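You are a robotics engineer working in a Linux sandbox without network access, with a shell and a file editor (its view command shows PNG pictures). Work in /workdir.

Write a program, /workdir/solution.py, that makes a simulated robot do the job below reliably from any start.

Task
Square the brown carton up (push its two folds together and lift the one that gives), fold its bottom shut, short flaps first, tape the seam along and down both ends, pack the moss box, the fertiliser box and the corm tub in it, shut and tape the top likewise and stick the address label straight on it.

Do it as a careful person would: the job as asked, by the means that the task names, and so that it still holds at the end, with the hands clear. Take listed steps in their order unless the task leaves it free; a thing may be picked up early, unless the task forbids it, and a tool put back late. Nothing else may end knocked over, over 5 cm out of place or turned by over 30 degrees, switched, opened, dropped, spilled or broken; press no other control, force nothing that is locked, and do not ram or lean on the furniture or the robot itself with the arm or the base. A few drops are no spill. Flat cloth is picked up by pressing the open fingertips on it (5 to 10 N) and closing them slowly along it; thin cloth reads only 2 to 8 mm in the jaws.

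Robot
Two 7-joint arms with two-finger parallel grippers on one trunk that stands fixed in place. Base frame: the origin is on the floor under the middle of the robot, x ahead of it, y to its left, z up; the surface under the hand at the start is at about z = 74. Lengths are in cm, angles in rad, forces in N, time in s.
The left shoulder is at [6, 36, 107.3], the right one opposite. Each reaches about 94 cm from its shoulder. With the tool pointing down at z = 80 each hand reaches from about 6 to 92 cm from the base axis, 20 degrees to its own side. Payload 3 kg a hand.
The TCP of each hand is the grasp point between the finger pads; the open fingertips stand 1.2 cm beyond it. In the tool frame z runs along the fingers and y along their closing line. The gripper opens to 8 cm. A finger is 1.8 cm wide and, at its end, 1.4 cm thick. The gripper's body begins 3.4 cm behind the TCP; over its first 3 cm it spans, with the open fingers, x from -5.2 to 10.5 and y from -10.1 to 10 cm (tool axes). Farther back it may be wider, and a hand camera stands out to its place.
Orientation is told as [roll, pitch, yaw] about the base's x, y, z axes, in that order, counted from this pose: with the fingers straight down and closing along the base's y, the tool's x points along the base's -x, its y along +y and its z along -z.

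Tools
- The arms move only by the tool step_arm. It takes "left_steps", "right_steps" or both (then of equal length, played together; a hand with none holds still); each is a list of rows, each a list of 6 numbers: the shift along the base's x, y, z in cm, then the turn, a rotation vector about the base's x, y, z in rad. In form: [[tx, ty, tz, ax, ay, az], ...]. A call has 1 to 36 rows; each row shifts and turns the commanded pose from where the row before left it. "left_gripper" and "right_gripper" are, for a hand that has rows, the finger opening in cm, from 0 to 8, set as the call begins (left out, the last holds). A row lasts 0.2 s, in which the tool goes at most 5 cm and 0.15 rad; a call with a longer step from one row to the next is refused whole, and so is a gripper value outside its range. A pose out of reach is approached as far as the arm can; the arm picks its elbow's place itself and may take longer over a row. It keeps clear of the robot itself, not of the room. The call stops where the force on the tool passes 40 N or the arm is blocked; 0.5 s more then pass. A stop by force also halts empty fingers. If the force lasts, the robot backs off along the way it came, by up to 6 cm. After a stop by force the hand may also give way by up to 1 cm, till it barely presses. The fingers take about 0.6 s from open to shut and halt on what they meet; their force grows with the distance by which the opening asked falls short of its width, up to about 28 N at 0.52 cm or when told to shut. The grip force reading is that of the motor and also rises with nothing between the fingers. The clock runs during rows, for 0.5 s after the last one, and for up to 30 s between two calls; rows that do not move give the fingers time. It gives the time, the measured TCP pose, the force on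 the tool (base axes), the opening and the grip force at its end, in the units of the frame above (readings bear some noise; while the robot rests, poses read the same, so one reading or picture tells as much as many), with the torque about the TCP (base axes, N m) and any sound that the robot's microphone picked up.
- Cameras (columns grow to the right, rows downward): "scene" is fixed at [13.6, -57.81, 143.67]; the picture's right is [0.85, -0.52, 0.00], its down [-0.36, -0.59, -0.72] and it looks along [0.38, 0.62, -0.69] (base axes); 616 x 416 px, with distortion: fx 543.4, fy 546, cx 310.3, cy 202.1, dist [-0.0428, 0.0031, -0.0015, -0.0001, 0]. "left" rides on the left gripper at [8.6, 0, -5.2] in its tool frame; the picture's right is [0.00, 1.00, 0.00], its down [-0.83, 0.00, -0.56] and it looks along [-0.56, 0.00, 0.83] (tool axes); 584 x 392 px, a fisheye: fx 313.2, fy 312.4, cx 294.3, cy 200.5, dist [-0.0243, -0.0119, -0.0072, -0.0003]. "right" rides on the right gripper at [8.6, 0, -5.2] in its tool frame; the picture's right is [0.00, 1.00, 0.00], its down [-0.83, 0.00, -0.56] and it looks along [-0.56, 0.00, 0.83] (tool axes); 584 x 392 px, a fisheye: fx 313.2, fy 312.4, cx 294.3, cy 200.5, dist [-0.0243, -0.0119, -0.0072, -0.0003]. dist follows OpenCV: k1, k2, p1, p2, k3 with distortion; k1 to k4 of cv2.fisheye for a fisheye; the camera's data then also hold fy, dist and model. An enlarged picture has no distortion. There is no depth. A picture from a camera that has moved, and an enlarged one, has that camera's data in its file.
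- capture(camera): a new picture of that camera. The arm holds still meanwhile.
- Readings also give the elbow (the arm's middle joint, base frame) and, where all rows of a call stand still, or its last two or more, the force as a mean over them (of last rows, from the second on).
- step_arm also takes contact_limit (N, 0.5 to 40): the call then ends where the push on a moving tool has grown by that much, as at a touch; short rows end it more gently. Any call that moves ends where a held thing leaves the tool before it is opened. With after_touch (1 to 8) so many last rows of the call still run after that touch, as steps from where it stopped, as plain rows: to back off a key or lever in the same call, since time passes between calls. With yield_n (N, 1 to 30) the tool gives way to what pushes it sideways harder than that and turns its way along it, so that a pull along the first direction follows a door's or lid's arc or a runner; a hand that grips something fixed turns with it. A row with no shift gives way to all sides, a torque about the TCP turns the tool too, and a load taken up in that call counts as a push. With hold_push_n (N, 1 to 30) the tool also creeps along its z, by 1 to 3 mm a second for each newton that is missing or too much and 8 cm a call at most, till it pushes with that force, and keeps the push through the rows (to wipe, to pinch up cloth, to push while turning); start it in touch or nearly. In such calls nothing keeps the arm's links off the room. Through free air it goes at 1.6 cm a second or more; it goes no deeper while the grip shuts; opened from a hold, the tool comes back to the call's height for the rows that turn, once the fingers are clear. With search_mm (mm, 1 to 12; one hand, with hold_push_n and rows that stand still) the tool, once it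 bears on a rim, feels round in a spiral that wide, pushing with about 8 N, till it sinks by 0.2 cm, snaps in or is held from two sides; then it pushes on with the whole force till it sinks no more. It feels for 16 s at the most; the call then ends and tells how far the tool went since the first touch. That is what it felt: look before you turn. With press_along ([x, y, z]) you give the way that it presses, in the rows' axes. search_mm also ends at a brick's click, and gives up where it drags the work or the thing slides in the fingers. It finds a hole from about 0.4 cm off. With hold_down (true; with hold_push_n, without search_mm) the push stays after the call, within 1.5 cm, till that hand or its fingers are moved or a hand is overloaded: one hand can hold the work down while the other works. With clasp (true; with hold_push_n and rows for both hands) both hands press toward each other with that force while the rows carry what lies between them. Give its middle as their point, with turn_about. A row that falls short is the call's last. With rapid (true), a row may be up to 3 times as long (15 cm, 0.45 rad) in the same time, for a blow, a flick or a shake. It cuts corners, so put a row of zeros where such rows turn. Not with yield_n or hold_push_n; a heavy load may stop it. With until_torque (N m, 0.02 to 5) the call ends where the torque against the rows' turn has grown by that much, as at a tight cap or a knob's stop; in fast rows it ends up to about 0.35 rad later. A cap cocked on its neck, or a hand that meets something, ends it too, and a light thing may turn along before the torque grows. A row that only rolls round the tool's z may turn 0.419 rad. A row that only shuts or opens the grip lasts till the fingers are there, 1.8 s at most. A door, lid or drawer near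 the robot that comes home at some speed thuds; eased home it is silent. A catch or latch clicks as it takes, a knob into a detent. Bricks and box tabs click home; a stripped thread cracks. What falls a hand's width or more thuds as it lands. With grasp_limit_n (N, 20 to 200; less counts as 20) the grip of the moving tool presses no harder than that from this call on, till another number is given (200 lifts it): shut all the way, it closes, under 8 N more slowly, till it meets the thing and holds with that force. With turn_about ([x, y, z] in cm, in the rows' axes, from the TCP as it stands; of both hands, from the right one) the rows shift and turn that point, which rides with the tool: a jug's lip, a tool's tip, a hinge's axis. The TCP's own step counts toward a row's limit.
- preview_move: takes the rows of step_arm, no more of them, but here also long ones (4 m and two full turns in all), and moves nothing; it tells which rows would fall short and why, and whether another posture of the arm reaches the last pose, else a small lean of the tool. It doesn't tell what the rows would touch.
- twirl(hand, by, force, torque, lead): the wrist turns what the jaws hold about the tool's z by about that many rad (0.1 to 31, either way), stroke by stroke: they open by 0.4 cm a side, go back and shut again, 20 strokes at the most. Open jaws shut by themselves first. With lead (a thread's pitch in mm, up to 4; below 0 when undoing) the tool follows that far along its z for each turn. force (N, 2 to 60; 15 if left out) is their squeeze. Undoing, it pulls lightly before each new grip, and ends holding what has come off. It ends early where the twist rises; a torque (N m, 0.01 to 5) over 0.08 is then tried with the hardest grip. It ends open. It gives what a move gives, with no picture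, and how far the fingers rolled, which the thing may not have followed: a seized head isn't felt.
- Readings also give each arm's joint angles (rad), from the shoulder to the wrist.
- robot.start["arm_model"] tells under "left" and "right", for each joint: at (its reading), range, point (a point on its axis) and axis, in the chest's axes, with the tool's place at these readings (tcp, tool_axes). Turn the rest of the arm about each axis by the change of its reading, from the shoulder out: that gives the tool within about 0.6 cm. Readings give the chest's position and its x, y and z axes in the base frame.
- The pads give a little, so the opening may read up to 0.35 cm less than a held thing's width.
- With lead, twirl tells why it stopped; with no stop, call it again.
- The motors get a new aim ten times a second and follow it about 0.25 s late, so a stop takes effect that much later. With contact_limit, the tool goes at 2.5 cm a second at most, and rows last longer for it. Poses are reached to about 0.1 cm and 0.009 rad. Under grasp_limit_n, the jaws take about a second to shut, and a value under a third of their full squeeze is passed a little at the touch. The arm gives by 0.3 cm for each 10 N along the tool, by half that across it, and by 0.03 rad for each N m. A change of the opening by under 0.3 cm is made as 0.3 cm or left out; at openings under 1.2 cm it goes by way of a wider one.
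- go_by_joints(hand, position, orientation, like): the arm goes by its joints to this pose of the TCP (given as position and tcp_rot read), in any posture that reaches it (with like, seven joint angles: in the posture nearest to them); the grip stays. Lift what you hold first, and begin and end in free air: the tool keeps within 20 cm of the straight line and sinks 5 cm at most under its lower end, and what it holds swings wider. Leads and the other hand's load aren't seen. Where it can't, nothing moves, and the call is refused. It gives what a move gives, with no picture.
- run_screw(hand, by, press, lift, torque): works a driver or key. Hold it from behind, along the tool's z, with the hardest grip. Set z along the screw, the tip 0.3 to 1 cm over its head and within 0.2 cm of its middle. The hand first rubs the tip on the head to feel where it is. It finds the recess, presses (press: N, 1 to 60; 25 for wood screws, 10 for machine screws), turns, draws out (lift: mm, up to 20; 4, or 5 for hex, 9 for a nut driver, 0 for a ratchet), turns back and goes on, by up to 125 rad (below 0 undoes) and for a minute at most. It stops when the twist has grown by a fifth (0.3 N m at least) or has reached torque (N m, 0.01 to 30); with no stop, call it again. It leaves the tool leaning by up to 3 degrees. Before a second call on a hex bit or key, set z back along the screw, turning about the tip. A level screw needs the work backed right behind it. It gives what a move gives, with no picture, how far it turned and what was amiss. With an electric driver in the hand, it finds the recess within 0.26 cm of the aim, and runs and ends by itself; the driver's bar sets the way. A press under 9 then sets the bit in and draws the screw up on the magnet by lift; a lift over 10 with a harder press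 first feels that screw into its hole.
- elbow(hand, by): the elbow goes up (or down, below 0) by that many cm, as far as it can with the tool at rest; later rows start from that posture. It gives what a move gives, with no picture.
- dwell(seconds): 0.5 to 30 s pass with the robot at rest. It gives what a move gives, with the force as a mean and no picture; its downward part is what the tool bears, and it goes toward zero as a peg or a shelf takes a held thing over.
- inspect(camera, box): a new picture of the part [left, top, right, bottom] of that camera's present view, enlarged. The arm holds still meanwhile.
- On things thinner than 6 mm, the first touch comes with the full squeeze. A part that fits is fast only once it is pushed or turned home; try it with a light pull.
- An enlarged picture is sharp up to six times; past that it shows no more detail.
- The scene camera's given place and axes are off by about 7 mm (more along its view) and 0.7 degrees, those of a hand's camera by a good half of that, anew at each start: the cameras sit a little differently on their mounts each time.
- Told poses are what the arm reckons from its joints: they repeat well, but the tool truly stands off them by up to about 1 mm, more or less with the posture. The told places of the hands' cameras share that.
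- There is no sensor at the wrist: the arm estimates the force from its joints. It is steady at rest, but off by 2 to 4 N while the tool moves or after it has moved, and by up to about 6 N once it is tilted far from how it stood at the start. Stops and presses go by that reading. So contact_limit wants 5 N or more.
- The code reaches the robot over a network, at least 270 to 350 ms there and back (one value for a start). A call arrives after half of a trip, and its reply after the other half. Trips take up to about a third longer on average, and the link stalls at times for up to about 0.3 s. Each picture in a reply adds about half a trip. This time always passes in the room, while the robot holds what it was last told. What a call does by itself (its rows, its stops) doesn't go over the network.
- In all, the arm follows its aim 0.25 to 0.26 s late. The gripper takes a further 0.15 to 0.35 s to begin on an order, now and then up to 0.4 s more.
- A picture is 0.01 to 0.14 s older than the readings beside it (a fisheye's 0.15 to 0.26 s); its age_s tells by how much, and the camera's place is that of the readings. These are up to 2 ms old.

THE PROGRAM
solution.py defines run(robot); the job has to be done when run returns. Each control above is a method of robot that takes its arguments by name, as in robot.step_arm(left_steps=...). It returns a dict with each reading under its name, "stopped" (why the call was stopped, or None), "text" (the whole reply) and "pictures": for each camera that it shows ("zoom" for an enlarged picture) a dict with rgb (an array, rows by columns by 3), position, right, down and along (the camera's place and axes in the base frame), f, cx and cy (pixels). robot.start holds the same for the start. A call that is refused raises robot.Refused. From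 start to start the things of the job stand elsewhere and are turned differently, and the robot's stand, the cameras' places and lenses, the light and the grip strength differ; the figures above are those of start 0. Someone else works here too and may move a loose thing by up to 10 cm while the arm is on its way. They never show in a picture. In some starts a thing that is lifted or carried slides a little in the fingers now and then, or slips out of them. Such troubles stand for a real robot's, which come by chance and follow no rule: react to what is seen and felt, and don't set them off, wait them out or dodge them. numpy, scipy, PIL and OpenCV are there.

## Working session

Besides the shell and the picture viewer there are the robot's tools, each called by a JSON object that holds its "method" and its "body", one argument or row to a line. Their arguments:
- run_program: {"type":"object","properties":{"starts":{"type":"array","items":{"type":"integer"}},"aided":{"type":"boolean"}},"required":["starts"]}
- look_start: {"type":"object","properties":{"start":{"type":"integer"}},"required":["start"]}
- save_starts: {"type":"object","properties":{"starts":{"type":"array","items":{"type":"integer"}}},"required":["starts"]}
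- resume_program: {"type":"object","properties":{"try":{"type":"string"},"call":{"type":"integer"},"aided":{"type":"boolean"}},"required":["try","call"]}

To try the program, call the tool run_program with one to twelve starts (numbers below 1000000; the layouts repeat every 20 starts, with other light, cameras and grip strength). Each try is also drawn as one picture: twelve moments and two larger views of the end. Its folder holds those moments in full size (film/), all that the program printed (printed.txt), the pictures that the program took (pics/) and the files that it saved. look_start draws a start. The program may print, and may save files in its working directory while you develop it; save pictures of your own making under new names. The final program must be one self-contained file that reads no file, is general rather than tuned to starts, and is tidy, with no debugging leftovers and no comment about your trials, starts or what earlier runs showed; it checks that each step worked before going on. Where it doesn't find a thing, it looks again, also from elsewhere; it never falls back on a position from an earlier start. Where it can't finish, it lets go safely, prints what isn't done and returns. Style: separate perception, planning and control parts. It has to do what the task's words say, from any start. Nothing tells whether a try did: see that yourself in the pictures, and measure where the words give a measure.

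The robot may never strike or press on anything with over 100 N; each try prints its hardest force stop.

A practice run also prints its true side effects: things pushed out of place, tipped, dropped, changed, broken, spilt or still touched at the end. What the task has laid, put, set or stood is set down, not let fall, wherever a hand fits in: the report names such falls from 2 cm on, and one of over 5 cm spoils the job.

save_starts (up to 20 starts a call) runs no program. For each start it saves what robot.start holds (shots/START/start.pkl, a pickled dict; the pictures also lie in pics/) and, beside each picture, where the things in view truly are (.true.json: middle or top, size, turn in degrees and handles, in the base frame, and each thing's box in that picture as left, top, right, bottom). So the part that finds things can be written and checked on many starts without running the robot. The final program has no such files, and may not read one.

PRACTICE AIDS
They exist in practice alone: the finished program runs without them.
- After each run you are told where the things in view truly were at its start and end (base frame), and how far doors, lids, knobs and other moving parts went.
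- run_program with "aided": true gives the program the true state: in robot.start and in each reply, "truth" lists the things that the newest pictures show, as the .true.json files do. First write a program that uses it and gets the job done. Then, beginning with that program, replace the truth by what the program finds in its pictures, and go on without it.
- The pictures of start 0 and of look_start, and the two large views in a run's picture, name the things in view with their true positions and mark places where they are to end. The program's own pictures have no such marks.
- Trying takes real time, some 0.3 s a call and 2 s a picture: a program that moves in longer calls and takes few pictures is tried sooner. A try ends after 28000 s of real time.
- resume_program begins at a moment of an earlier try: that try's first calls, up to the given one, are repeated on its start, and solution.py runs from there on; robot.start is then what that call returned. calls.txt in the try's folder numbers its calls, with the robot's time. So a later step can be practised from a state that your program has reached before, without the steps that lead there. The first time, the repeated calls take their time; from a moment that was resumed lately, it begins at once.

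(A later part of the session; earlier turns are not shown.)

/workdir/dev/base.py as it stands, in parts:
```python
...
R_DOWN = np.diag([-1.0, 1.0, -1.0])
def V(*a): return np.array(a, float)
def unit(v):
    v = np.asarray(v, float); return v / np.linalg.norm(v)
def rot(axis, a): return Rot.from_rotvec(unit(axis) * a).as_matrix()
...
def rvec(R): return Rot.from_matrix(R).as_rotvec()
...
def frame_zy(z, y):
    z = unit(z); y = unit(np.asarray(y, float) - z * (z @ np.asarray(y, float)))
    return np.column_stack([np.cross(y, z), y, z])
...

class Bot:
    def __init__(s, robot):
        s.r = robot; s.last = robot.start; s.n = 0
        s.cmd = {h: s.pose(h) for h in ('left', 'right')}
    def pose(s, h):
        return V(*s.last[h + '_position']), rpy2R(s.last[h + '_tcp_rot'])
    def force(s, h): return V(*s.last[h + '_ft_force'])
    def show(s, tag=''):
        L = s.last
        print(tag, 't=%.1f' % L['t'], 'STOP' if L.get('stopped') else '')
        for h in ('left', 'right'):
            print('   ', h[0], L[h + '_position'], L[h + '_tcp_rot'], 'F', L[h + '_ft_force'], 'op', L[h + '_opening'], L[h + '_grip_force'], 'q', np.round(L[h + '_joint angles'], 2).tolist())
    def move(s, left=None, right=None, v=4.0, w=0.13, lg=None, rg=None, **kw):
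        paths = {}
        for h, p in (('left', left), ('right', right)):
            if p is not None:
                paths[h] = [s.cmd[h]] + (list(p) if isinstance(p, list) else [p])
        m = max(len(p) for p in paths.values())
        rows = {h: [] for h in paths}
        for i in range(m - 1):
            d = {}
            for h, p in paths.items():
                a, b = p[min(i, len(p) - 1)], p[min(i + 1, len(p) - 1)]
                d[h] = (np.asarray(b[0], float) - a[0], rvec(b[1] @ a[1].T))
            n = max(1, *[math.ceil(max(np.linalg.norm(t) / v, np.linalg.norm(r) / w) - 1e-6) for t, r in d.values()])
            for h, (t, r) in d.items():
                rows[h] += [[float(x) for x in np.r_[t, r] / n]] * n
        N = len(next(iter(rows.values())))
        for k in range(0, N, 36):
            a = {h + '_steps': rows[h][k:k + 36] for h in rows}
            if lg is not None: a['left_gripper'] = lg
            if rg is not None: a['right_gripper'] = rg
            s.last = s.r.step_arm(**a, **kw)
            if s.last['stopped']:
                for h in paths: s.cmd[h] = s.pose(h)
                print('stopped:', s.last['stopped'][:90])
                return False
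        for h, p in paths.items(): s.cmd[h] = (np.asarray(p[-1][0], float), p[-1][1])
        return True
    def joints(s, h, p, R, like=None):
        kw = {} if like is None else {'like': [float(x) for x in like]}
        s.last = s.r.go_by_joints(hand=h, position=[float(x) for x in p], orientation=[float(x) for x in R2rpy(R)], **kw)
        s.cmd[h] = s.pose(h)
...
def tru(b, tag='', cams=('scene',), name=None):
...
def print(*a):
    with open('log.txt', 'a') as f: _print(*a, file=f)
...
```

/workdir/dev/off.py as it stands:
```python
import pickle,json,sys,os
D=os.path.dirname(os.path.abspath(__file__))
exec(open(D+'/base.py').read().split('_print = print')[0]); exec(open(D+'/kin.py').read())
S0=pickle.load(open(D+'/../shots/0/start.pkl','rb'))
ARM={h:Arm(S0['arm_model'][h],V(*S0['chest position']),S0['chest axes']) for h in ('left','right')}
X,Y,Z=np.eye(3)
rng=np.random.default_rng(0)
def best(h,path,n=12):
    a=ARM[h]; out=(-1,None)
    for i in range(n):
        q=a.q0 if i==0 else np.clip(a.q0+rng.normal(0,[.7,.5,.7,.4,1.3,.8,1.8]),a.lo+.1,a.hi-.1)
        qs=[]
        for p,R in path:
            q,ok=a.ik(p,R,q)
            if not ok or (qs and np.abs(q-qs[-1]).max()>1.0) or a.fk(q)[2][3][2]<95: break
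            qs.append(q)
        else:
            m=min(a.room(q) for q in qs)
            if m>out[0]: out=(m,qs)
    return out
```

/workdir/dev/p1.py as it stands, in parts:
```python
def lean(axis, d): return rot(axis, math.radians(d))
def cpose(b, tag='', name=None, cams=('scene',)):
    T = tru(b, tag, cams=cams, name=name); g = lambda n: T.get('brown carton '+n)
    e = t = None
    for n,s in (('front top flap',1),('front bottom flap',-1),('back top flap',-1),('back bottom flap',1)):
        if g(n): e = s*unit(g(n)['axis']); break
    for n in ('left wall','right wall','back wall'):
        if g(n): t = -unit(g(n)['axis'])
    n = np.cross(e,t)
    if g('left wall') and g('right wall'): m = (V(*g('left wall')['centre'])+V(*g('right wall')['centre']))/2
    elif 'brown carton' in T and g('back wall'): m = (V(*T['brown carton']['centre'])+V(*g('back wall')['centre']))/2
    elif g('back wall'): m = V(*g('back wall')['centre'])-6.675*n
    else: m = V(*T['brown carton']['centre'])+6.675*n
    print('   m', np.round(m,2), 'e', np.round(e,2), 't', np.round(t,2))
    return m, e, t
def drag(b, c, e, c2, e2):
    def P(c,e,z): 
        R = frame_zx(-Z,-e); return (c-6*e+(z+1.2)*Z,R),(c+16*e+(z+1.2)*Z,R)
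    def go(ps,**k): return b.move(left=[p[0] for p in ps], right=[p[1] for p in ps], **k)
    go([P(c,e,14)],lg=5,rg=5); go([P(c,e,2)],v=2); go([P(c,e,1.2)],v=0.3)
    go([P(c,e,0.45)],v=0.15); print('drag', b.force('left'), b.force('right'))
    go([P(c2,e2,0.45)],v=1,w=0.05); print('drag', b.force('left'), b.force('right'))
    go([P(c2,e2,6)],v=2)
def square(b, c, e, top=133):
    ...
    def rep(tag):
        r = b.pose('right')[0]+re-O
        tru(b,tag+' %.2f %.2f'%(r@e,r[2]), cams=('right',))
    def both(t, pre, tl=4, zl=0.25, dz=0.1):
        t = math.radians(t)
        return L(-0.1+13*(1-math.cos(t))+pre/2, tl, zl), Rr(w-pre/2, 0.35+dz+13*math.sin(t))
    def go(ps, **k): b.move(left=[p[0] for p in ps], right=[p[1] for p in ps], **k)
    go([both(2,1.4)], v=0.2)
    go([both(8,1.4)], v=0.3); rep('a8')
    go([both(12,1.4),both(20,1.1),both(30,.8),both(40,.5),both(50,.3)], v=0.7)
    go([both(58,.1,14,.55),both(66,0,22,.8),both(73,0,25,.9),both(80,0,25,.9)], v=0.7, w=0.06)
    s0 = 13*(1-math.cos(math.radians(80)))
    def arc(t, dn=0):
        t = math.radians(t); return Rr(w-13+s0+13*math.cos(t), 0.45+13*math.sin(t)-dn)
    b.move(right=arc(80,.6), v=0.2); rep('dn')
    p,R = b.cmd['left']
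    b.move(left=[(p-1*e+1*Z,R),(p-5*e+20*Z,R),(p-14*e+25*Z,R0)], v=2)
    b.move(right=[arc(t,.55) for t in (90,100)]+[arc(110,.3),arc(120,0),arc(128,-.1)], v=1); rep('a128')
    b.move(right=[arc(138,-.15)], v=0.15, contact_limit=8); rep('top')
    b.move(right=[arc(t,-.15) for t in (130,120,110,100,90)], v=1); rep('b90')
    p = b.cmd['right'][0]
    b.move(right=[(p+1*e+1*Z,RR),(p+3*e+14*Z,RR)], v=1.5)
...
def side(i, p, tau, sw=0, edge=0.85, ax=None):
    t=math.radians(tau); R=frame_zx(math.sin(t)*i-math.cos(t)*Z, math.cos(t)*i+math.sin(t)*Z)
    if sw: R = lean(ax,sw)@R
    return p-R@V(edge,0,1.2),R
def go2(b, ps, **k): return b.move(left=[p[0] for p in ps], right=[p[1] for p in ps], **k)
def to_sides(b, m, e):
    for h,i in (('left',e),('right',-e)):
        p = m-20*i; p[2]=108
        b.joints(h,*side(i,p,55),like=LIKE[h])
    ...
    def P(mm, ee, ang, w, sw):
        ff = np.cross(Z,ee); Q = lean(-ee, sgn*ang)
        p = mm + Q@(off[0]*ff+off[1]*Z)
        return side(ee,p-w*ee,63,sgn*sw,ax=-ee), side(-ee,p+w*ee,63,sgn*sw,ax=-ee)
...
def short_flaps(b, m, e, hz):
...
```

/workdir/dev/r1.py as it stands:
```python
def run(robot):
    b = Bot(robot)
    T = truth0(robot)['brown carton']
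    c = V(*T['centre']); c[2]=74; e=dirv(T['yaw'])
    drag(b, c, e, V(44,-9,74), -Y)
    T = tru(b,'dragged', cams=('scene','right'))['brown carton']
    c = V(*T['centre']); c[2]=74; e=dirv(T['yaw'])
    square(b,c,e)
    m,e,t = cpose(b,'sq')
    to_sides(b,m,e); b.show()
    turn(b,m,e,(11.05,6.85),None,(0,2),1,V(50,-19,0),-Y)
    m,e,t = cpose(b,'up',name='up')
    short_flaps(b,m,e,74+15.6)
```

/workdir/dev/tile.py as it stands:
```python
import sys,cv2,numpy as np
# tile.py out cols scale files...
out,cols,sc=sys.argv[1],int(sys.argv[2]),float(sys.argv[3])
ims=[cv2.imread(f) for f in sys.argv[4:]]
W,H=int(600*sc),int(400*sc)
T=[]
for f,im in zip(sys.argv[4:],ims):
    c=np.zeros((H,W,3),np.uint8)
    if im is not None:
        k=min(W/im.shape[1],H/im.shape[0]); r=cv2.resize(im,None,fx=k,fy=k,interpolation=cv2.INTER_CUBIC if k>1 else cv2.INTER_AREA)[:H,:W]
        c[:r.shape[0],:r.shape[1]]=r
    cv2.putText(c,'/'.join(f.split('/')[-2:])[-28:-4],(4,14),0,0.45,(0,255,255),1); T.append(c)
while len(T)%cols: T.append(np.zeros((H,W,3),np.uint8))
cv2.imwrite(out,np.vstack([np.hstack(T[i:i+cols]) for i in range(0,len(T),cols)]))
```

View /tmp/a.png

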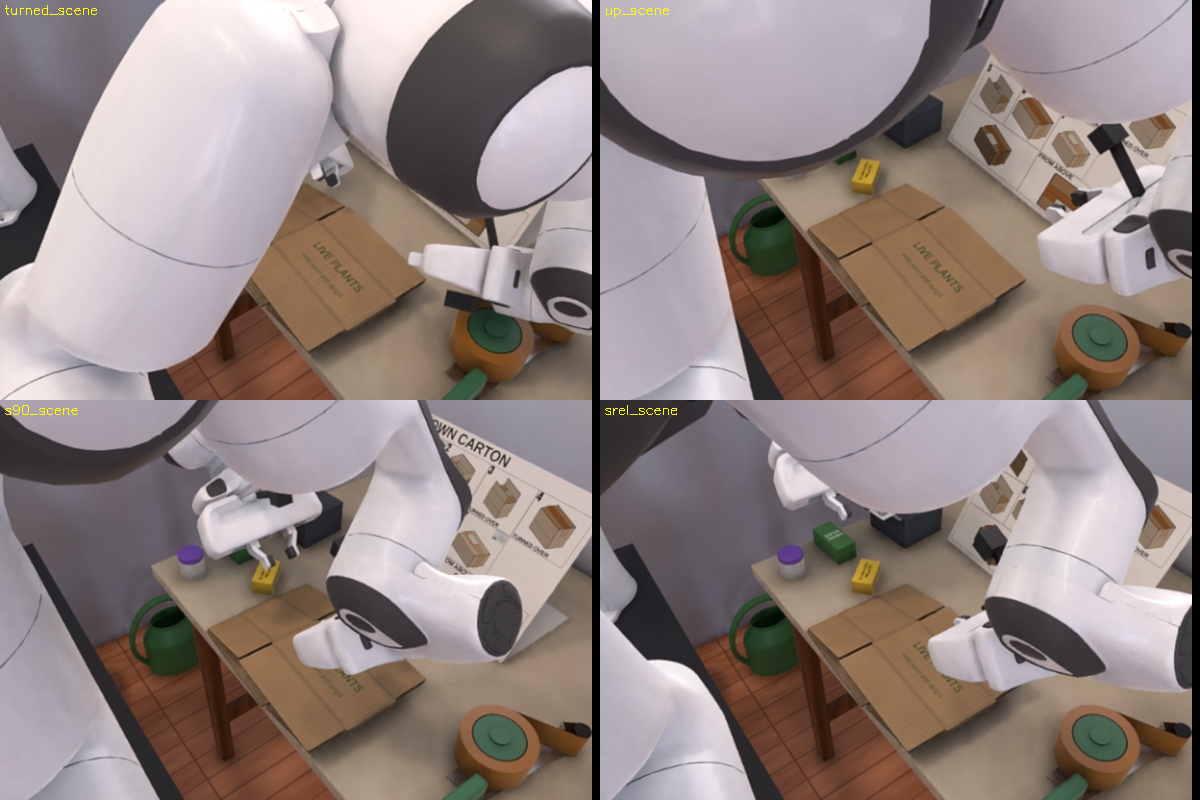

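```bash
cd /workdir; python3 - <<'E'
s=open('dev/base.py').read()
s=s.replace("""                print('stopped:', s.last['stopped'][:90])
""","""                if 'contact_limit' not in kw:
                    print('stopped:', s.last['stopped'][:120]); s.show(); tru(s,'stop',cams=('scene','left','right'),name='stop'); raise Abort()
""")
s=s.replace("class Bot:","class Abort(Exception): pass\nclass Bot:")
open('dev/base.py','w').write(s)
s=open('dev/p1.py').read()
s=s.replace("""    go([both(12,1.4),both(20,1.1),both(30,.8),both(40,.5),both(50,.3)], v=0.7)
    go([both(58,.1,14,.55),both(66,0,22,.8),both(73,0,25,.9),both(80,0,25,.9)], v=0.7, w=0.06)
    s0 = 13*(1-math.cos(math.radians(80)))""","""    go([both(12,1.4),both(20,1.1),both(30,.8,4,.35),both(40,.7,10,.7),both(50,.5,17,.9)], v=0.7); rep('a50')
    go([both(60,.3,23,1.05),both(70,.2,27,1.15),both(79,.1,27,1.15)], v=0.7, w=0.06); rep('a79')
    s0 = 13*(1-math.cos(math.radians(79)))""").replace("arc(80,.6)","arc(79,.6)")
s=s.replace("go([P(c,e,0.45)],v=0.15)","go([P(c,e,0.6)],v=0.15)").replace("P(c2,e2,0.45)","P(c2,e2,0.6)").replace("(c-6*e+(z+1.2)*Z,R),(c+16*e+(z+1.2)*Z,R)","(c-6*e+(z+1.05)*Z,R),(c+16*e+(z+1.45)*Z,R)")
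open('dev/p1.py','w').write(s)
s=open('dev/r1.py').read()
s=s.replace("def run(robot):\n    b = Bot(robot)\n","def run(robot):\n    try: main(Bot(robot), robot)\n    except Abort: pass\ndef main(b, robot):\n")
open('dev/r1.py','w').write(s)
E
./mk dev/base.py dev/p1.py dev/r1.py
```

```text
(no output)
```

{"method": "run_program", "body": {
  "starts": [16],
  "aided": true
}}

```text
start 16: the program ran to its end; ended at 78 s after 40 calls; force stops 1, the hardest at 51 N; side effects: carton right is still touched; carton left top is still touched; carton back top is still touched; picture: runs/014_start16/film.png
truly, at the start (base frame, cm): brown carton middle [46.3, -8.7, 74.2], turned -107.0 degrees; moss box middle [50.7, 20.8, 76.0], turned -178.0 degrees; brown carton inside top [42.5, -7.5, 80.8], turned -107.0 degrees; fertiliser box middle [50.4, 8.2, 75.5], turned 41.0 degrees; corm tub middle [40.1, 19.6, 76.6], turned 119.0 degrees; address label middle [63.3, 18.0, 81.5], turned -85.0 degrees; brown carton back top flap middle [50.1, -23.4, 75.0], turned to 0.0 degrees (shut 90.0, open 0.0); brown carton right top flap middle [48.7, -26.6, 74.4], turned to -0.0 degrees (shut 90.0, open 0.0); brown carton back wall middle [42.6, -21.1, 75.0], turned to 178.0 degrees (shut 90.0, open 0.0); label feeder middle [67.2, 18.3, 77.7], turned -85.0 degrees; brown carton front top flap middle [53.9, -11.0, 74.2], turned to 0.0 degrees (shut 90.0, open 0.0); brown carton right wall middle [41.5, -24.5, 74.4], turned to 2.0 degrees (shut 90.0, open 0.0); brown carton left top flap middle [54.5, -7.5, 74.8], turned to 0.0 degrees (shut 90.0, open 0.0); green tape gun middle [51.8, -42.9, 76.9], turned 2.0 degrees; brown carton left wall middle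 [47.3, -5.3, 74.8], turned to 2.0 degrees (shut 90.0, open 0.0); brown carton back bottom flap middle [35.0, -18.8, 75.0], turned to 0.0 degrees (shut 90.0, open 0.0)
truly, at the end (base frame, cm): brown carton middle [45.7, -17.1, 75.9], turned -82.0 degrees; moss box middle [50.7, 20.8, 76.0], turned -178.0 degrees; fertiliser box middle [56.1, 6.1, 75.5], turned 39.0 degrees; corm tub middle [40.1, 19.6, 76.6], turned 119.0 degrees; address label middle [63.3, 18.0, 81.5], turned -85.0 degrees; brown carton right wall middle [48.1, -28.4, 83.6], turned to 70.7 degrees (shut 90.0, open 0.0); brown carton right top flap middle [55.5, -27.5, 82.7], turned to -0.0 degrees (shut 90.0, open 0.0); brown carton left top flap middle [52.7, -7.2, 80.4], turned to -3.7 degrees (shut 90.0, open 0.0); brown carton left wall middle [45.3, -8.3, 81.2], turned to 70.7 degrees (shut 90.0, open 0.0); brown carton right bottom flap middle [40.7, -29.3, 84.5], turned to 0.1 degrees (shut 90.0, open 0.0); brown carton back top flap middle [55.4, -18.7, 87.8], turned to 1.6 degrees (shut 90.0, open 0.0); brown carton back wall middle [47.7, -19.6, 88.9], turned to 109.3 degrees (shut 90.0, open 0.0); brown carton left bottom flap middle [37.9, -9.2, 82.2], turned to 0.0 degrees (shut 90.0, open 0.0); brown carton back bottom flap middle [39.9, -20.5, 89.9], turned to 0.0 degrees (shut 90.0, open 0.0); green tape gun middle [51.9, -43.0, 76.9], turned -1.0 degrees; brown carton front top flap middle [53.5, -16.1, 75.4], turned to 6.7 degrees (shut 90.0, open 0.0)
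truly, parts that move: brown carton back top flap turns from 90 (shut) to 0 (open) degrees: 0 at the start, 0 to 1.9 on the way, 1.6 at the end; brown carton right top flap turns from 90 (shut) to 0 (open) degrees: -0 at the start, -0 to -0 on the way, -0 at the end; brown carton back wall turns from 90 (shut) to 0 (open) degrees: 178 at the start, 45 to 178 on the way, 109.3 at the end; brown carton front top flap turns from 90 (shut) to 0 (open) degrees: 0 at the start, 0 to 6.7 on the way, 6.7 at the end; brown carton right wall turns from 90 (shut) to 0 (open) degrees: 2 at the start, 2 to 135 on the way, 70.7 at the end; brown carton left top flap turns from 90 (shut) to 0 (open) degrees: 0 at the start, -3.9 to 0 on the way, -3.7 at the end; brown carton left wall turns from 90 (shut) to 0 (open) degrees: 2 at the start, 2 to 135 on the way, 70.7 at the end; brown carton back bottom flap turns from 90 (shut) to 0 (open) degrees: 0 at the start, 0 to 0 on the way, 0 at the end
```

```bash
cd /workdir; ./lg
```

```text
drag [-2.2  2.2  8.2] [ 0.4 -0.8 12.1]
drag [2.3 0.5 7.2] [-2.1 -0.2  9. ]
## dragged C[44.1, -9.0, 74.2] y-90.0 t0 BW=178 LW=2 RW=2  FL [-1.1, 0.2, -1.6] FR [0.3, -0.8, -0.6]
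touch at 32.8383627887862
## a8 32.82 2.31 C[44.1, -8.9, 74.2] y-90.0 t0 BW=172.1 LW=7.9 RW=7.9  FL [-1.7, 17.2, 4.3] FR [1.4, -17.7, 0.1]
## a50 32.73 10.44 C[44.1, -13.6, 74.5] y-90.0 t2 BW=126.9 LW=53.1 RW=53.1  FL [-0.3, 5.0, -1.7] FR [1.1, -5.9, 4.1]
## a79 32.86 13.18 C[44.0, -19.9, 74.6] y-90.0 t2 BW=96.3 LW=83.7 RW=83.7  FL [0.6, 5.2, -1.8] FR [1.0, -5.3, 0.6]
## dn 32.97 13.09 C[44.1, -19.7, 74.2] y-90.0 t0 BW=100 LW=80 RW=80  FL [1.1, 2.6, -0.2] FR [0.1, -5.4, 15.3]
## a128 22.36 10.78 C[43.9, -19.4, 74.2] y-90.0 t0 BW=51.7 LW=128.3 RW=128.3  FL [0.8, -0.7, -0.3] FR [0.4, -2.5, 2.3]
## top 21.23 9.79 C[43.9, -19.4, 74.2] y-90.0 t0 BW=45 LW=135 RW=135  FL [-0.2, -0.8, -0.2] FR [1.9, 0.7, 2.1]
## b90 30.37 13.52 C[43.9, -19.3, 74.2] y-90.0 t0 BW=90.4 LW=89.6 RW=89.6  FL [-1.0, -1.1, -0.3] FR [0.6, 0.0, 0.5]
## sq C[43.9, -19.3, 74.2] y-90.0 t0 BW=93.5 LW=86.5 RW=86.5  FL [-0.8, -1.6, -0.4] FR [1.6, -1.4, -0.6]
   m [ 43.9  -19.65  80.85] e [ 0. -1.  0.] t [ 1. -0. -0.]
 t=63.7 
    l [43.9, 1.83, 107.97] [-0.005, 0.962, 1.565] F [0.6, 0.3, -1.0] op 3.0 0.1 q [0.56, -0.25, 0.02, 2.49, 1.33, 0.79, 1.18]
    r [43.92, -41.08, 107.97] [0.0, 0.96, -1.571] F [1.0, 2.3, -0.8] op 3.0 0.0 q [-0.45, -0.24, -0.07, 2.42, 0.78, 1.57, 0.8]
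## clasp C[44.6, -19.1, 76.7] y-84.0 t14 BW=110.3 LW=69.7 RW=69.7  FL [0.1, 2.3, -0.5] FR [2.5, -2.1, -0.8]
   m [ 44.65 -19.7   83.3 ] e [ 0.09 -0.96  0.25] t [ 1.   0.1 -0. ]
stopped: stopped in row 19 (left hand): the force on the tool passed its limit at 51 N (the readings are from after the stop); th
 t=75.9 STOP
    l [51.75, -8.04, 88.9] [1.047, 0.82, 2.45] F [-1.2, 2.5, 12.0] op 2.77 0.0 q [0.38, 0.57, 0.16, 1.98, 1.5, 1.09, 1.33]
    r [51.43, -31.0, 86.85] [-1.024, 0.798, -2.426] F [2.8, -5.5, 0.8] op 3.01 0.1 q [-0.18, 0.49, -0.08, 2.14, 0.95, 1.52, 1.11]
## stop C[45.7, -17.1, 75.9] y-82.0 t10 BTF=1.6 BW=109.3 FTF=6.7 LTF=-3.8 LW=70.7 RW=70.7  FL [-1.2, 2.5, 12.0] FR [2.8, -5.5, 0.8]
```

```bash
cd /workdir; d=$(./last); ls $d/film $d/pics | head -60 | tr '\n' ' '; python3 dev/tile.py /tmp/a.png 3 0.8 $(ls $d/film/* | tail -8 | head -4) $d/stop_left.png $d/stop_right.png; tail -12 $d/calls.txt | cut -c1-120
```

```text
/workdir/runs/014_start16/film: 00_0s.png 01_7s.png 02_14s.png 03_20s.png 04_26s.png 05_40s.png 06_48s.png 07_56s.png 08_64s.png 09_71s.png 10_76s.png 11_78s.png  /workdir/runs/014_start16/pics: 000_left.json 000_left.png 000_right.json 000_right.png 000_scene.json 000_scene.png 009_scene.json 009_scene.png 010_right.json 010_right.png 019_right.json 019_right.png 021_right.json 021_right.png 024_right.json 024_right.png 026_right.json 026_right.png 030_right.json 030_right.png 033_right.json 033_right.png 035_right.json 035_right.png 038_scene.json 038_scene.png 046_scene.json 046_scene.png 048_scene.json 048_scene.png 049_left.json 049_left.png 050_right.json 050_right.png 29 56.0 s step_arm
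30 56.4 s capture
31 61.0 s go_by_joints
32 63.7 s go_by_joints
33 67.4 s step_arm
34 68.7 s step_arm
35 70.7 s step_arm
36 71.1 s capture
37 75.9 s step_arm
38 76.3 s capture
39 76.9 s capture
40 77.5 s capture
```

View /tmp/a.png

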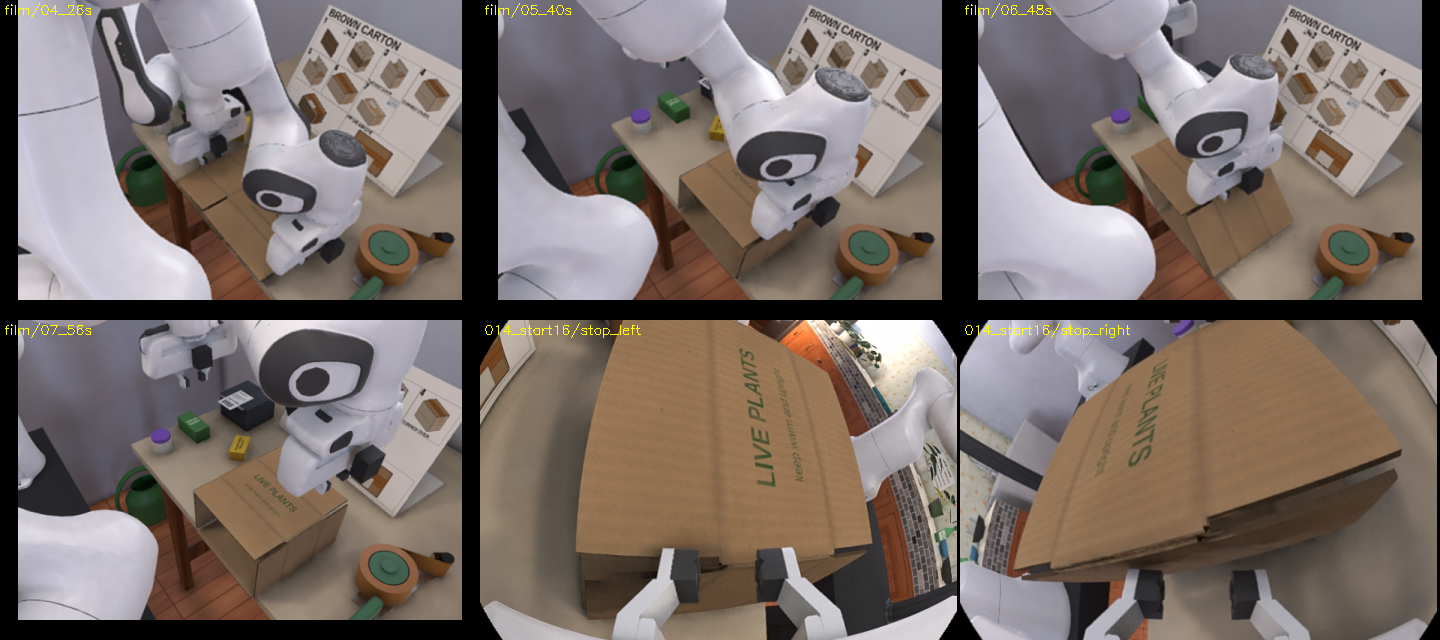

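```bash
cd /workdir; cat > dev/r2.py <<'E'
def run(robot):
    try: main(Bot(robot), robot)
    except Abort: pass
def main(b, robot):
    m=V(43.9,-19.65,80.85); e=-Y
    def P(z,w,sw=-45):
        p=V(m[0],m[1],z)
        return side(e,p-w*e,63,sw,ax=-e), side(-e,p+w*e,63,sw,ax=-e)
    go2(b,[P(100,13),P(83.5,13)],lg=3,rg=3,v=3); cpose(b,'dn',cams=('scene','left','right'),name='dn')
    for w in (11,10.5,10.3,10.1,9.9):
        go2(b,[P(83.5,w)],v=0.3); cpose(b,'w%g'%w,cams=('left','right'),name='w%d'%(w*10))
E
./mk dev/base.py dev/p1.py dev/r2.py
```

```text
(no output)
```

{"method": "resume_program", "body": {
  "try": "014_start16",
  "call": 32,
  "aided": true
}}

```text
start 16: the program ran to its end; ended at 82 s after 19 calls; force stops 0; side effects: carton right is still touched; carton left is still touched; picture: runs/015_start16/film.png
truly, at the start (base frame, cm): brown carton middle [46.3, -8.7, 74.2], turned -107.0 degrees; moss box middle [50.7, 20.8, 76.0], turned -178.0 degrees; brown carton inside top [42.5, -7.5, 80.8], turned -107.0 degrees; fertiliser box middle [50.4, 8.2, 75.5], turned 41.0 degrees; corm tub middle [40.1, 19.6, 76.6], turned 119.0 degrees; address label middle [63.3, 18.0, 81.5], turned -85.0 degrees; brown carton back top flap middle [50.1, -23.4, 75.0], turned to 0.0 degrees (shut 90.0, open 0.0); brown carton right top flap middle [48.7, -26.6, 74.4], turned to -0.0 degrees (shut 90.0, open 0.0); brown carton back wall middle [42.6, -21.1, 75.0], turned to 178.0 degrees (shut 90.0, open 0.0); label feeder middle [67.2, 18.3, 77.7], turned -85.0 degrees; brown carton front top flap middle [53.9, -11.0, 74.2], turned to 0.0 degrees (shut 90.0, open 0.0); brown carton right wall middle [41.5, -24.5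, 74.4], turned to 2.0 degrees (shut 90.0, open 0.0); brown carton left top flap middle [54.5, -7.5, 74.8], turned to 0.0 degrees (shut 90.0, open 0.0); green tape gun middle [51.8, -42.9, 76.9], turned 2.0 degrees; brown carton left wall middle [47.3, -5.3, 74.8], turned to 2.0 degrees (shut 90.0, open 0.0); brown carton back bottom flap middle [35.0, -18.8, 75.0], turned to 0.0 degrees (shut 90.0, open 0.0)
truly, at the end (base frame, cm): brown carton middle [44.4, -19.0, 76.6], turned -85.0 degrees; moss box middle [50.7, 20.8, 76.0], turned -178.0 degrees; brown carton inside top [40.3, -17.8, 83.0], turned -85.0 degrees; fertiliser box middle [56.1, 6.1, 75.5], turned 39.0 degrees; address label middle [63.3, 18.0, 81.5], turned -85.0 degrees; brown carton left wall middle [43.6, -9.7, 80.8], turned to 70.7 degrees (shut 90.0, open 0.0); brown carton right wall middle [45.4, -29.4, 85.6], turned to 70.7 degrees (shut 90.0, open 0.0); brown carton right bottom flap middle [37.9, -30.1, 85.6], turned to -0.0 degrees (shut 90.0, open 0.0); brown carton left top flap middle [51.1, -9.1, 80.8], turned to 0.0 degrees (shut 90.0, open 0.0); brown carton left bottom flap middle [36.1, -10.4, 80.8], turned to 0.0 degrees (shut 90.0, open 0.0); brown carton right top flap middle [52.8, -28.8, 85.6], turned to -0.0 degrees (shut 90.0, open 0.0); brown carton back wall middle [44.5, -20.1, 89.9], turned to 109.3 degrees (shut 90.0, open 0.0); brown carton back bottom flap middle [36.7, -20.8, 89.9], turned to 0.0 degrees (shut 90.0, open 0.0); brown carton front top flap middle [52.3, -18.3, 76.6], turned to 0.1 degrees (shut 90.0, open 0.0); brown carton front bottom flap middle [36.6, -19.7, 76.6], turned to 0.2 degrees (shut 90.0, open 0.0); brown carton back top flap middle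 [52.4, -19.4, 89.9], turned to 0.0 degrees (shut 90.0, open 0.0)
truly, parts that move: brown carton back top flap turns from 90 (shut) to 0 (open) degrees: 0 at the start, 0 to 0 on the way, 0 at the end; brown carton right top flap turns from 90 (shut) to 0 (open) degrees: -0 at the start, -0 to -0 on the way, -0 at the end; brown carton back wall turns from 90 (shut) to 0 (open) degrees: 178 at the start, 45 to 178 on the way, 109.3 at the end; brown carton front top flap turns from 90 (shut) to 0 (open) degrees: 0 at the start, 0 to 0.1 on the way, 0.1 at the end; brown carton right wall turns from 90 (shut) to 0 (open) degrees: 2 at the start, 2 to 135 on the way, 70.7 at the end; brown carton left top flap turns from 90 (shut) to 0 (open) degrees: 0 at the start, 0 to 0 on the way, 0 at the end; brown carton left wall turns from 90 (shut) to 0 (open) degrees: 2 at the start, 2 to 135 on the way, 70.7 at the end; brown carton back bottom flap turns from 90 (shut) to 0 (open) degrees: 0 at the start, 0 to 0 on the way, 0 at the end
```

```bash
cd /workdir; ./lg 3 0.8 dn_scene dn_left dn_right w103_left w99_left w99_right
```

```text
## dn C[43.9, -19.3, 74.2] y-90.0 t0 BW=93.5 LW=86.5 RW=86.5  FL [1.2, -0.3, -0.8] FR [1.5, 1.5, 1.3]
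   m [ 43.9  -19.65  80.85] e [ 0. -1.  0.] t [ 1. -0. -0.]
## w11 C[43.9, -19.3, 74.2] y-90.0 t0 BW=93.5 LW=86.5 RW=86.5  FL [0.0, -0.1, -1.7] FR [2.1, 0.3, -1.9]
   m [ 43.9  -19.65  80.85] e [ 0. -1.  0.] t [ 1. -0. -0.]
## w10.5 C[43.9, -19.2, 74.2] y-90.0 t0 BW=93.2 LW=86.8 RW=86.8  FL [-0.1, 1.1, -1.4] FR [2.4, -2.2, -1.1]
   m [ 43.85 -19.55  80.9 ] e [ 0. -1.  0.] t [ 1. -0. -0.]
## w10.3 C[44.0, -19.2, 74.2] y-87.0 t0 BW=92.7 LW=87.3 RW=87.3  FL [-0.4, 3.8, -0.9] FR [3.3, -2.8, -1.5]
   m [ 44.05 -19.55  80.9 ] e [ 0.04 -1.    0.  ] t [ 1.    0.04 -0.  ]
## w10.1 C[43.9, -19.4, 74.3] y-88.0 t1 BW=92.7 LW=87.3 RW=87.3  FL [-0.2, 7.2, -1.3] FR [3.0, -6.2, -2.1]
   m [ 43.9 -19.6  81. ] e [ 0.03 -1.    0.01] t [ 1.    0.03 -0.  ]
## w9.9 C[44.4, -19.0, 76.6] y-85.0 t14 BW=109.3 LW=70.7 RW=70.7  FL [0.2, 2.8, -2.0] FR [2.8, -1.5, -0.2]
   m [ 44.5  -19.55  83.2 ] e [ 0.09 -0.97  0.24] t [ 1.    0.09 -0.  ]
```

View /tmp/a.png

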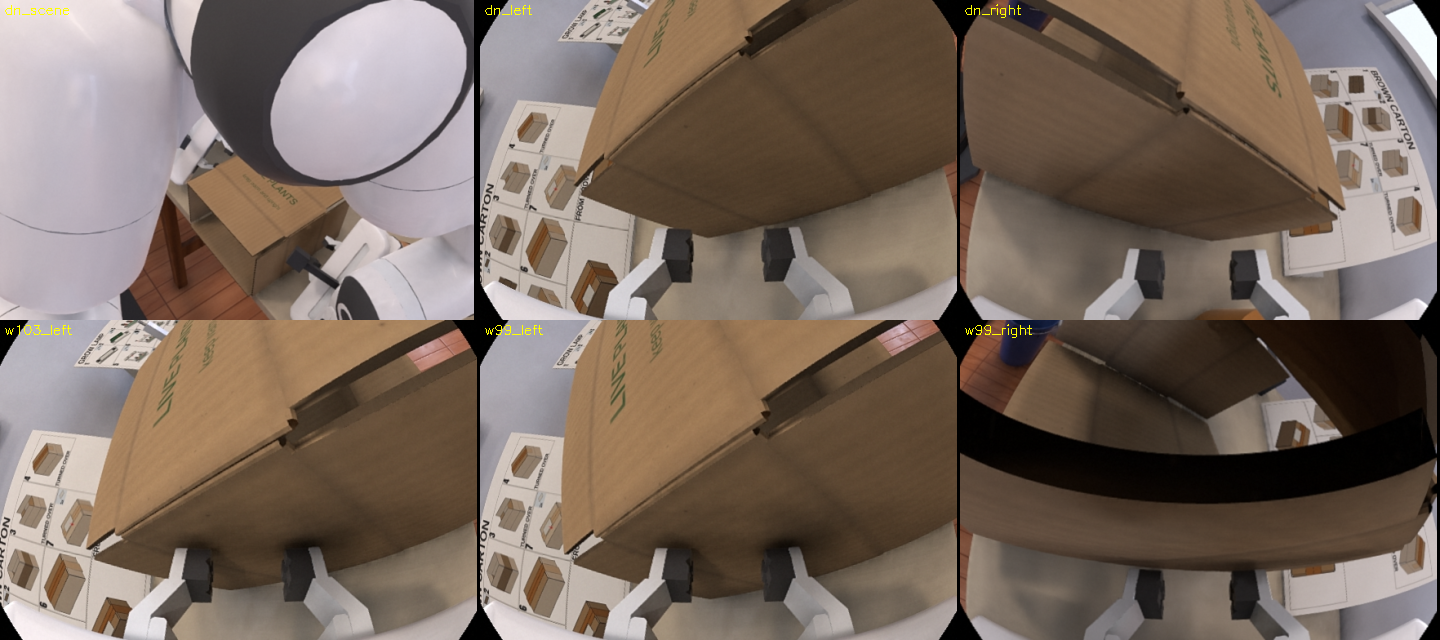

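```bash
cd /workdir
cat >> dev/p1.py <<'E'
def stand(b, m, e, m2, e2):
    def P(k, back=0, lift=0):
        ang=90*k; r=math.radians(ang); ee=unit(e+(e2-e)*k); f=np.cross(Z,ee); Q=lean(-ee,ang)
        mm=m+(m2-m)*k; mm[2]=74+6.85*math.cos(r)+11.05*math.sin(r)+lift
        R=Q@lean(-ee,-60)@frame_zy(-Z,-ee)
        return mm+Q@(-10.17*ee-9.7*f+2*Z)-back*R[:,2], R
    b.move(left=(V(45,5,108),R_DOWN)); b.move(left=P(0,12),lg=3); b.show()
    b.move(left=P(0,3),v=2); b.move(left=P(0),v=1); cpose(b,'in',cams=('left',),name='in')
    b.move(left=P(0),lg=0); b.last=b.r.dwell(seconds=1); cpose(b,'shut',cams=('left',))
    for ks in ((1,2,3),(4,5,6),(7,8,9)):
        b.move(left=[P(k/9,lift=0.4) for k in ks],v=1,w=0.07); cpose(b,'k',cams=('left',),name='k%d'%ks[-1])
    b.move(left=P(1),v=0.2); b.show()
    b.move(left=[P(1)]*4,lg=3); b.move(left=P(1,10),v=2)
E
cat > dev/r2.py <<'E'
def run(robot):
    try: main(Bot(robot), robot)
    except Abort: pass
def main(b, robot):
    m=V(43.9,-19.65,80.85); e=-Y
    b.move(right=(V(50,-45,112),R_DOWN))
    stand(b,m,e,V(50,-19,0),-Y)
    m,e,t = cpose(b,'up',name='up',cams=('scene','left'))
    to_sides(b,m,e*np.sign(-e[1]))
    short_flaps(b,m,e,74+15.6)
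E
sed -i "s/def cpose(b, tag='', name=None, cams=('scene',)):/def cpose(b, tag='', name=None, cams=('left','right')):/" dev/p1.py
./mk dev/base.py dev/p1.py dev/r2.py
```

```text
(no output)
```

{"method": "resume_program", "body": {
  "try": "014_start16",
  "call": 30,
  "aided": true
}}

```text
start 16: the program ran to its end; ended at 119 s after 35 calls; force stops 0; side effects: none; picture: runs/016_start16/film.png
truly, at the start (base frame, cm): brown carton middle [46.3, -8.7, 74.2], turned -107.0 degrees; moss box middle [50.7, 20.8, 76.0], turned -178.0 degrees; brown carton inside top [42.5, -7.5, 80.8], turned -107.0 degrees; fertiliser box middle [50.4, 8.2, 75.5], turned 41.0 degrees; corm tub middle [40.1, 19.6, 76.6], turned 119.0 degrees; address label middle [63.3, 18.0, 81.5], turned -85.0 degrees; brown carton back top flap middle [50.1, -23.4, 75.0], turned to 0.0 degrees (shut 90.0, open 0.0); brown carton right top flap middle [48.7, -26.6, 74.4], turned to -0.0 degrees (shut 90.0, open 0.0); brown carton back wall middle [42.6, -21.1, 75.0], turned to 178.0 degrees (shut 90.0, open 0.0); label feeder middle [67.2, 18.3, 77.7], turned -85.0 degrees; brown carton front top flap middle [53.9, -11.0, 74.2], turned to 0.0 degrees (shut 90.0, open 0.0); brown carton right wall middle [41.5, -24.5, 74.4], turned to 2.0 degrees (shut 90.0, open 0.0); brown carton left top flap middle [54.5, -7.5, 74.8], turned to 0.0 degrees (shut 90.0, open 0.0); green tape gun middle [51.8, -42.9, 76.9], turned 2.0 degrees; brown carton left wall middle [47.3, -5.3, 74.8], turned to 2.0 degrees (shut 90.0, open 0.0); brown carton back bottom flap middle [35.0, -18.8, 75.0], turned to 0.0 degrees (shut 90.0, open 0.0)
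truly, at the end (base frame, cm): brown carton middle [44.6, -19.3, 74.2], turned -92.0 degrees; moss box middle [50.7, 20.8, 76.0], turned -178.0 degrees; fertiliser box middle [56.1, 6.1, 75.5], turned 39.0 degrees; corm tub middle [40.1, 19.6, 76.6], turned 119.0 degrees; address label middle [63.3, 18.0, 81.5], turned -85.0 degrees; brown carton back wall middle [44.5, -21.3, 87.4], turned to 99.2 degrees (shut 90.0, open 0.0); brown carton left wall middle [44.8, -10.1, 80.8], turned to 80.8 degrees (shut 90.0, open 0.0); brown carton right wall middle [44.2, -30.5, 80.8], turned to 80.8 degrees (shut 90.0, open 0.0); brown carton left bottom flap middle [37.3, -10.0, 80.8], turned to 1.2 degrees (shut 90.0, open 0.0); brown carton left top flap middle [52.3, -10.4, 80.8], turned to 0.0 degrees (shut 90.0, open 0.0); brown carton back top flap middle [52.4, -21.6, 87.4], turned to 0.0 degrees (shut 90.0, open 0.0); brown carton right bottom flap middle [36.7, -30.2, 80.7], turned to -0.0 degrees (shut 90.0, open 0.0); brown carton back bottom flap middle [36.6, -21.1, 87.3], turned to 1.3 degrees (shut 90.0, open 0.0); brown carton right top flap middle [51.7, -30.7, 80.7], turned to -0.0 degrees (shut 90.0, open 0.0); green tape gun middle [51.8, -42.9, 76.9], turned 2.0 degrees; brown carton front bottom flap middle [36.7, -19.0, 74.2], turned to 0.3 degrees (shut 90.0, open 0.0)
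truly, parts that move: brown carton back top flap turns from 90 (shut) to 0 (open) degrees: 0 at the start, 0 to 0 on the way, 0 at the end; brown carton right top flap turns from 90 (shut) to 0 (open) degrees: -0 at the start, -0 to -0 on the way, -0 at the end; brown carton back wall turns from 90 (shut) to 0 (open) degrees: 178 at the start, 45 to 178 on the way, 99.2 at the end; brown carton front top flap turns from 90 (shut) to 0 (open) degrees: 0 at the start, 0 to 0.1 on the way, 0.1 at the end; brown carton right wall turns from 90 (shut) to 0 (open) degrees: 2 at the start, 2 to 135 on the way, 80.8 at the end; brown carton left top flap turns from 90 (shut) to 0 (open) degrees: 0 at the start, 0 to 0 on the way, 0 at the end; brown carton left wall turns from 90 (shut) to 0 (open) degrees: 2 at the start, 2 to 135 on the way, 80.8 at the end; brown carton back bottom flap turns from 90 (shut) to 0 (open) degrees: 0 at the start, 0 to 1.3 on the way, 1.3 at the end
```

```bash
cd /workdir; ./lg
```

```text
 t=68.1 
    l [27.87, -6.82, 92.41] [0.007, -0.855, -0.005] F [0.5, -2.0, 0.3] op 3.0 0.0 q [-0.13, 1.72, 1.64, 2.56, -2.33, 2.3, 2.08]
    r [50.04, -45.03, 111.87] [0.0, 0.0, -0.002] F [1.7, -0.2, -0.5] op 3.0 0.1 q [-0.72, -0.37, 0.47, 2.3, 0.18, 1.19, -0.35]
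## in C[44.6, -19.3, 74.2] y-92.0 t0 BBF=1.3 BW=99.2 LBF=1.2 LW=80.8 RW=80.8  FL [-2.3, -1.7, 0.3] FR [1.4, -0.9, -0.5]
   m [ 44.5 -20.3  80.8] e [-0.03 -1.    0.  ] t [ 1.   -0.03 -0.  ]
## shut C[44.6, -19.3, 74.2] y-92.0 t0 BBF=1.3 BW=99.2 LBF=1.2 LW=80.8 RW=80.8  FL [-2.3, -1.6, 0.3] FR [1.3, -1.0, -0.4]
   m [ 44.5 -20.3  80.8] e [-0.03 -1.    0.  ] t [ 1.   -0.03 -0.  ]
## k C[44.6, -19.3, 74.2] y-92.0 t0 BBF=1.3 BW=99.2 LBF=1.2 LW=80.8 RW=80.8  FL [-0.3, -2.0, -0.6] FR [1.5, -0.5, -0.3]
   m [ 44.5 -20.3  80.8] e [-0.03 -1.    0.  ] t [ 1.   -0.03 -0.  ]
## k C[44.6, -19.3, 74.2] y-92.0 t0 BBF=1.3 BW=99.2 LBF=1.2 LW=80.8 RW=80.8  FL [-2.2, -1.6, -0.5] FR [1.4, -0.6, 1.1]
   m [ 44.5 -20.3  80.8] e [-0.03 -1.    0.  ] t [ 1.   -0.03 -0.  ]
## k C[44.6, -19.3, 74.2] y-92.0 t0 BBF=1.3 BW=99.2 LBF=1.2 LW=80.8 RW=80.8  FL [-1.6, 2.6, -1.7] FR [0.2, -2.2, 1.1]
   m [ 44.5 -20.3  80.8] e [-0.03 -1.    0.  ] t [ 1.   -0.03 -0.  ]
 t=88.2 
    l [56.15, -6.3, 98.31] [-0.005, 0.718, -0.005] F [-0.9, 2.2, -0.7] op 0.0 17.9 q [0.03, 1.46, 1.63, 0.87, -0.88, 2.08, 1.12]
    r [50.06, -45.0, 111.87] [0.0, 0.0, -0.002] F [0.3, -1.7, 0.7] op 3.0 0.1 q [-0.72, -0.37, 0.47, 2.3, 0.18, 1.19, -0.35]
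## up C[44.6, -19.3, 74.2] y-92.0 t0 BBF=1.3 BW=99.2 LBF=1.2 LW=80.8 RW=80.8  FL [-0.9, 1.8, -1.6] FR [0.0, 0.3, 0.6]
   m [ 44.5 -20.3  80.8] e [-0.03 -1.    0.  ] t [ 1.   -0.03 -0.  ]
## s90 C[44.6, -19.3, 74.2] y-92.0 t0 BBF=1.3 BW=99.2 LBF=1.2 LW=80.8 RW=80.8  FL [0.8, 0.5, 2.2] FR [1.4, -0.1, 1.4]
   m [ 44.5 -20.3  80.8] e [-0.03 -1.    0.  ] t [ 1.   -0.03 -0.  ]
## s105 C[44.6, -19.3, 74.2] y-92.0 t0 BBF=1.3 BW=99.2 LBF=1.2 LW=80.8 RW=80.8  FL [0.0, -0.2, -0.5] FR [1.6, 0.4, 2.0]
## s120 C[44.6, -19.3, 74.2] y-92.0 t0 BBF=1.3 BW=99.2 LBF=1.2 LW=80.8 RW=80.8  FL [0.2, -0.5, 0.1] FR [2.5, 0.2, 1.3]
## s130 C[44.6, -19.3, 74.2] y-92.0 t0 BBF=1.3 BW=99.2 LBF=1.2 LW=80.8 RW=80.8  FL [0.0, -1.3, -0.6] FR [2.4, 0.1, 0.6]
## srel C[44.6, -19.3, 74.2] y-92.0 t0 BBF=1.3 BW=99.2 LBF=1.2 LW=80.8 RW=80.8  FL [0.7, -1.4, -2.4] FR [2.9, 1.0, -1.0]
   m [ 44.5 -20.3  80.8] e [-0.03 -1.    0.  ] t [ 1.   -0.03 -0.  ]
```

```bash
cd /workdir; cat >> dev/off.py <<'E'
def dirv(d): return V(math.cos(math.radians(d)), math.sin(math.radians(d)), 0)
def lean(axis, d): return rot(axis, math.radians(d))
def rq(qs,idx=(0,-1)): return None if qs is None else [np.round(qs[i],1).tolist() for i in idx]
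E
sed -i "s#^D=os.path.*#D='/workdir/dev'#" dev/off.py
cat > /tmp/scan.py <<'E'
exec(open('/workdir/dev/off.py').read())
e=-Y
for h,sd in (('left',-1),('left',1),('right',-1)):
 for flip in (1,-1):
  for tilt in (45,60):
   o='%s side%d flip%d tilt%d '%(h,sd,flip,tilt)
   for m in (V(44,-20,0),V(52,-20,0),V(52,-12,0),V(48,-28,0)):
    def P(k,back=0):
        ang=90*k; r=math.radians(ang); Q=lean(Y,ang)
        mm=m+(V(51,m[1],0)-m)*k; mm[2]=74+6.85*math.cos(r)+11.05*math.sin(r)
        R=Q@lean(Y,-tilt)@frame_zy(-Z,flip*Y)
        return mm+Q@(sd*10.17*e-9.7*X+2*Z)-back*R[:,2], R
    mg,qs=best(h,[P(0,5)]+[P(k/6) for k in range(7)],25); o+='%5.2f '%mg
    if m[0]==44: q0=rq(qs)
   print(o,q0,flush=True)
E
time python3 /tmp/scan.py
```

```text
left side-1 flip1 tilt45  0.53  0.53  0.55 -1.00  [[-0.6, -0.9, 2.0, 2.5, 0.2, 0.2, 1.4], [-2.1, -1.2, 2.1, 0.9, 1.2, 2.2, 0.4]]
left side-1 flip1 tilt60  0.42  0.43  0.39  0.39  [[-0.5, -1.2, 2.0, 2.5, 0.2, 0.2, 1.6], [-1.9, -1.0, 2.1, 1.2, 1.0, 1.8, 0.3]]
left side-1 flip-1 tilt45  0.68  0.75  0.58 -1.00  [[1.2, 0.3, 0.0, 2.4, -1.4, 0.7, -0.7], [0.5, 1.0, 0.3, 0.9, 0.3, 1.9, -2.4]]
left side-1 flip-1 tilt60  0.70  0.78  0.56  0.69  [[1.1, 0.4, 0.3, 2.3, -1.6, 1.1, -0.5], [0.4, 0.8, 0.4, 1.3, 0.1, 1.5, -2.4]]
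left side1 flip1 tilt45 -1.00 -1.00 -1.00 -1.00  None
left side1 flip1 tilt60 -1.00 -1.00 -1.00 -1.00  None
left side1 flip-1 tilt45 -1.00 -1.00 -1.00 -1.00  None
left side1 flip-1 tilt60 -1.00 -1.00 -1.00 -1.00  None
right side-1 flip1 tilt45  0.22  0.42  0.38  0.22  [[-0.4, -1.0, 2.1, 2.8, 1.8, 0.1, 0.1], [-2.0, -0.9, 2.0, 1.5, 0.8, 2.0, -0.1]]
right side-1 flip1 tilt60  0.29  0.20  0.32  0.13  [[-0.4, -1.1, 2.3, 2.7, 2.2, -0.2, -0.1], [-1.8, -0.8, 2.0, 1.8, 0.7, 1.7, -0.0]]
right side-1 flip-1 tilt45  0.22  0.34  0.50  0.18  [[-0.4, -1.0, 2.1, 2.8, 1.8, 0.1, -3.0], [-2.0, -0.8, 2.2, 1.5, 0.7, 1.9, -3.1]]
right side-1 flip-1 tilt60  0.27  0.28  0.49 -1.00  [[-0.4, -1.1, 2.3, 2.7, 2.1, -0.2, -3.2], [-1.9, -0.6, 2.2, 1.8, 0.6, 1.6, -3.1]]
real	0m11.411s
user	0m11.373s
sys	0m0.084s
```

```bash
cd /workdir; python3 - <<'E'
s=open('dev/base.py').read()
s=s.replace("""        for h, p in paths.items(): s.cmd[h] = (np.asarray(p[-1][0], float), p[-1][1])
""","""        for h, p in paths.items():
            s.cmd[h] = (np.asarray(p[-1][0], float), p[-1][1])
            q, Q = s.pose(h); dp = np.linalg.norm(q-s.cmd[h][0]); dr = np.linalg.norm(rvec(Q@s.cmd[h][1].T))
            if dp > 0.5+np.linalg.norm(s.force(h))/15 or dr > 0.08:
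                print('SHORT', h, round(dp,2), round(dr,3), s.last['text'][:300]); s.show(); raise Abort()
""")
open('dev/base.py','w').write(s)
s=open('dev/p1.py').read()
s=s.replace("R=Q@lean(-ee,-60)@frame_zy(-Z,-ee)","R=Q@lean(-ee,-60)@frame_zy(-Z,ee)")
s=s.replace("b.move(left=(V(45,5,108),R_DOWN)); b.move(left=P(0,12),lg=3); b.show()","p,R=P(0,5); b.joints('left',p+V(0,4,14),R,like=[1.1,0.3,0.3,2.3,-1.6,1.1,-0.5]); b.show(); b.move(left=(p,R),lg=3,v=3); b.show()")
open('dev/p1.py','w').write(s)
E
./mk dev/base.py dev/p1.py dev/r2.py
```

```text
(no output)
```

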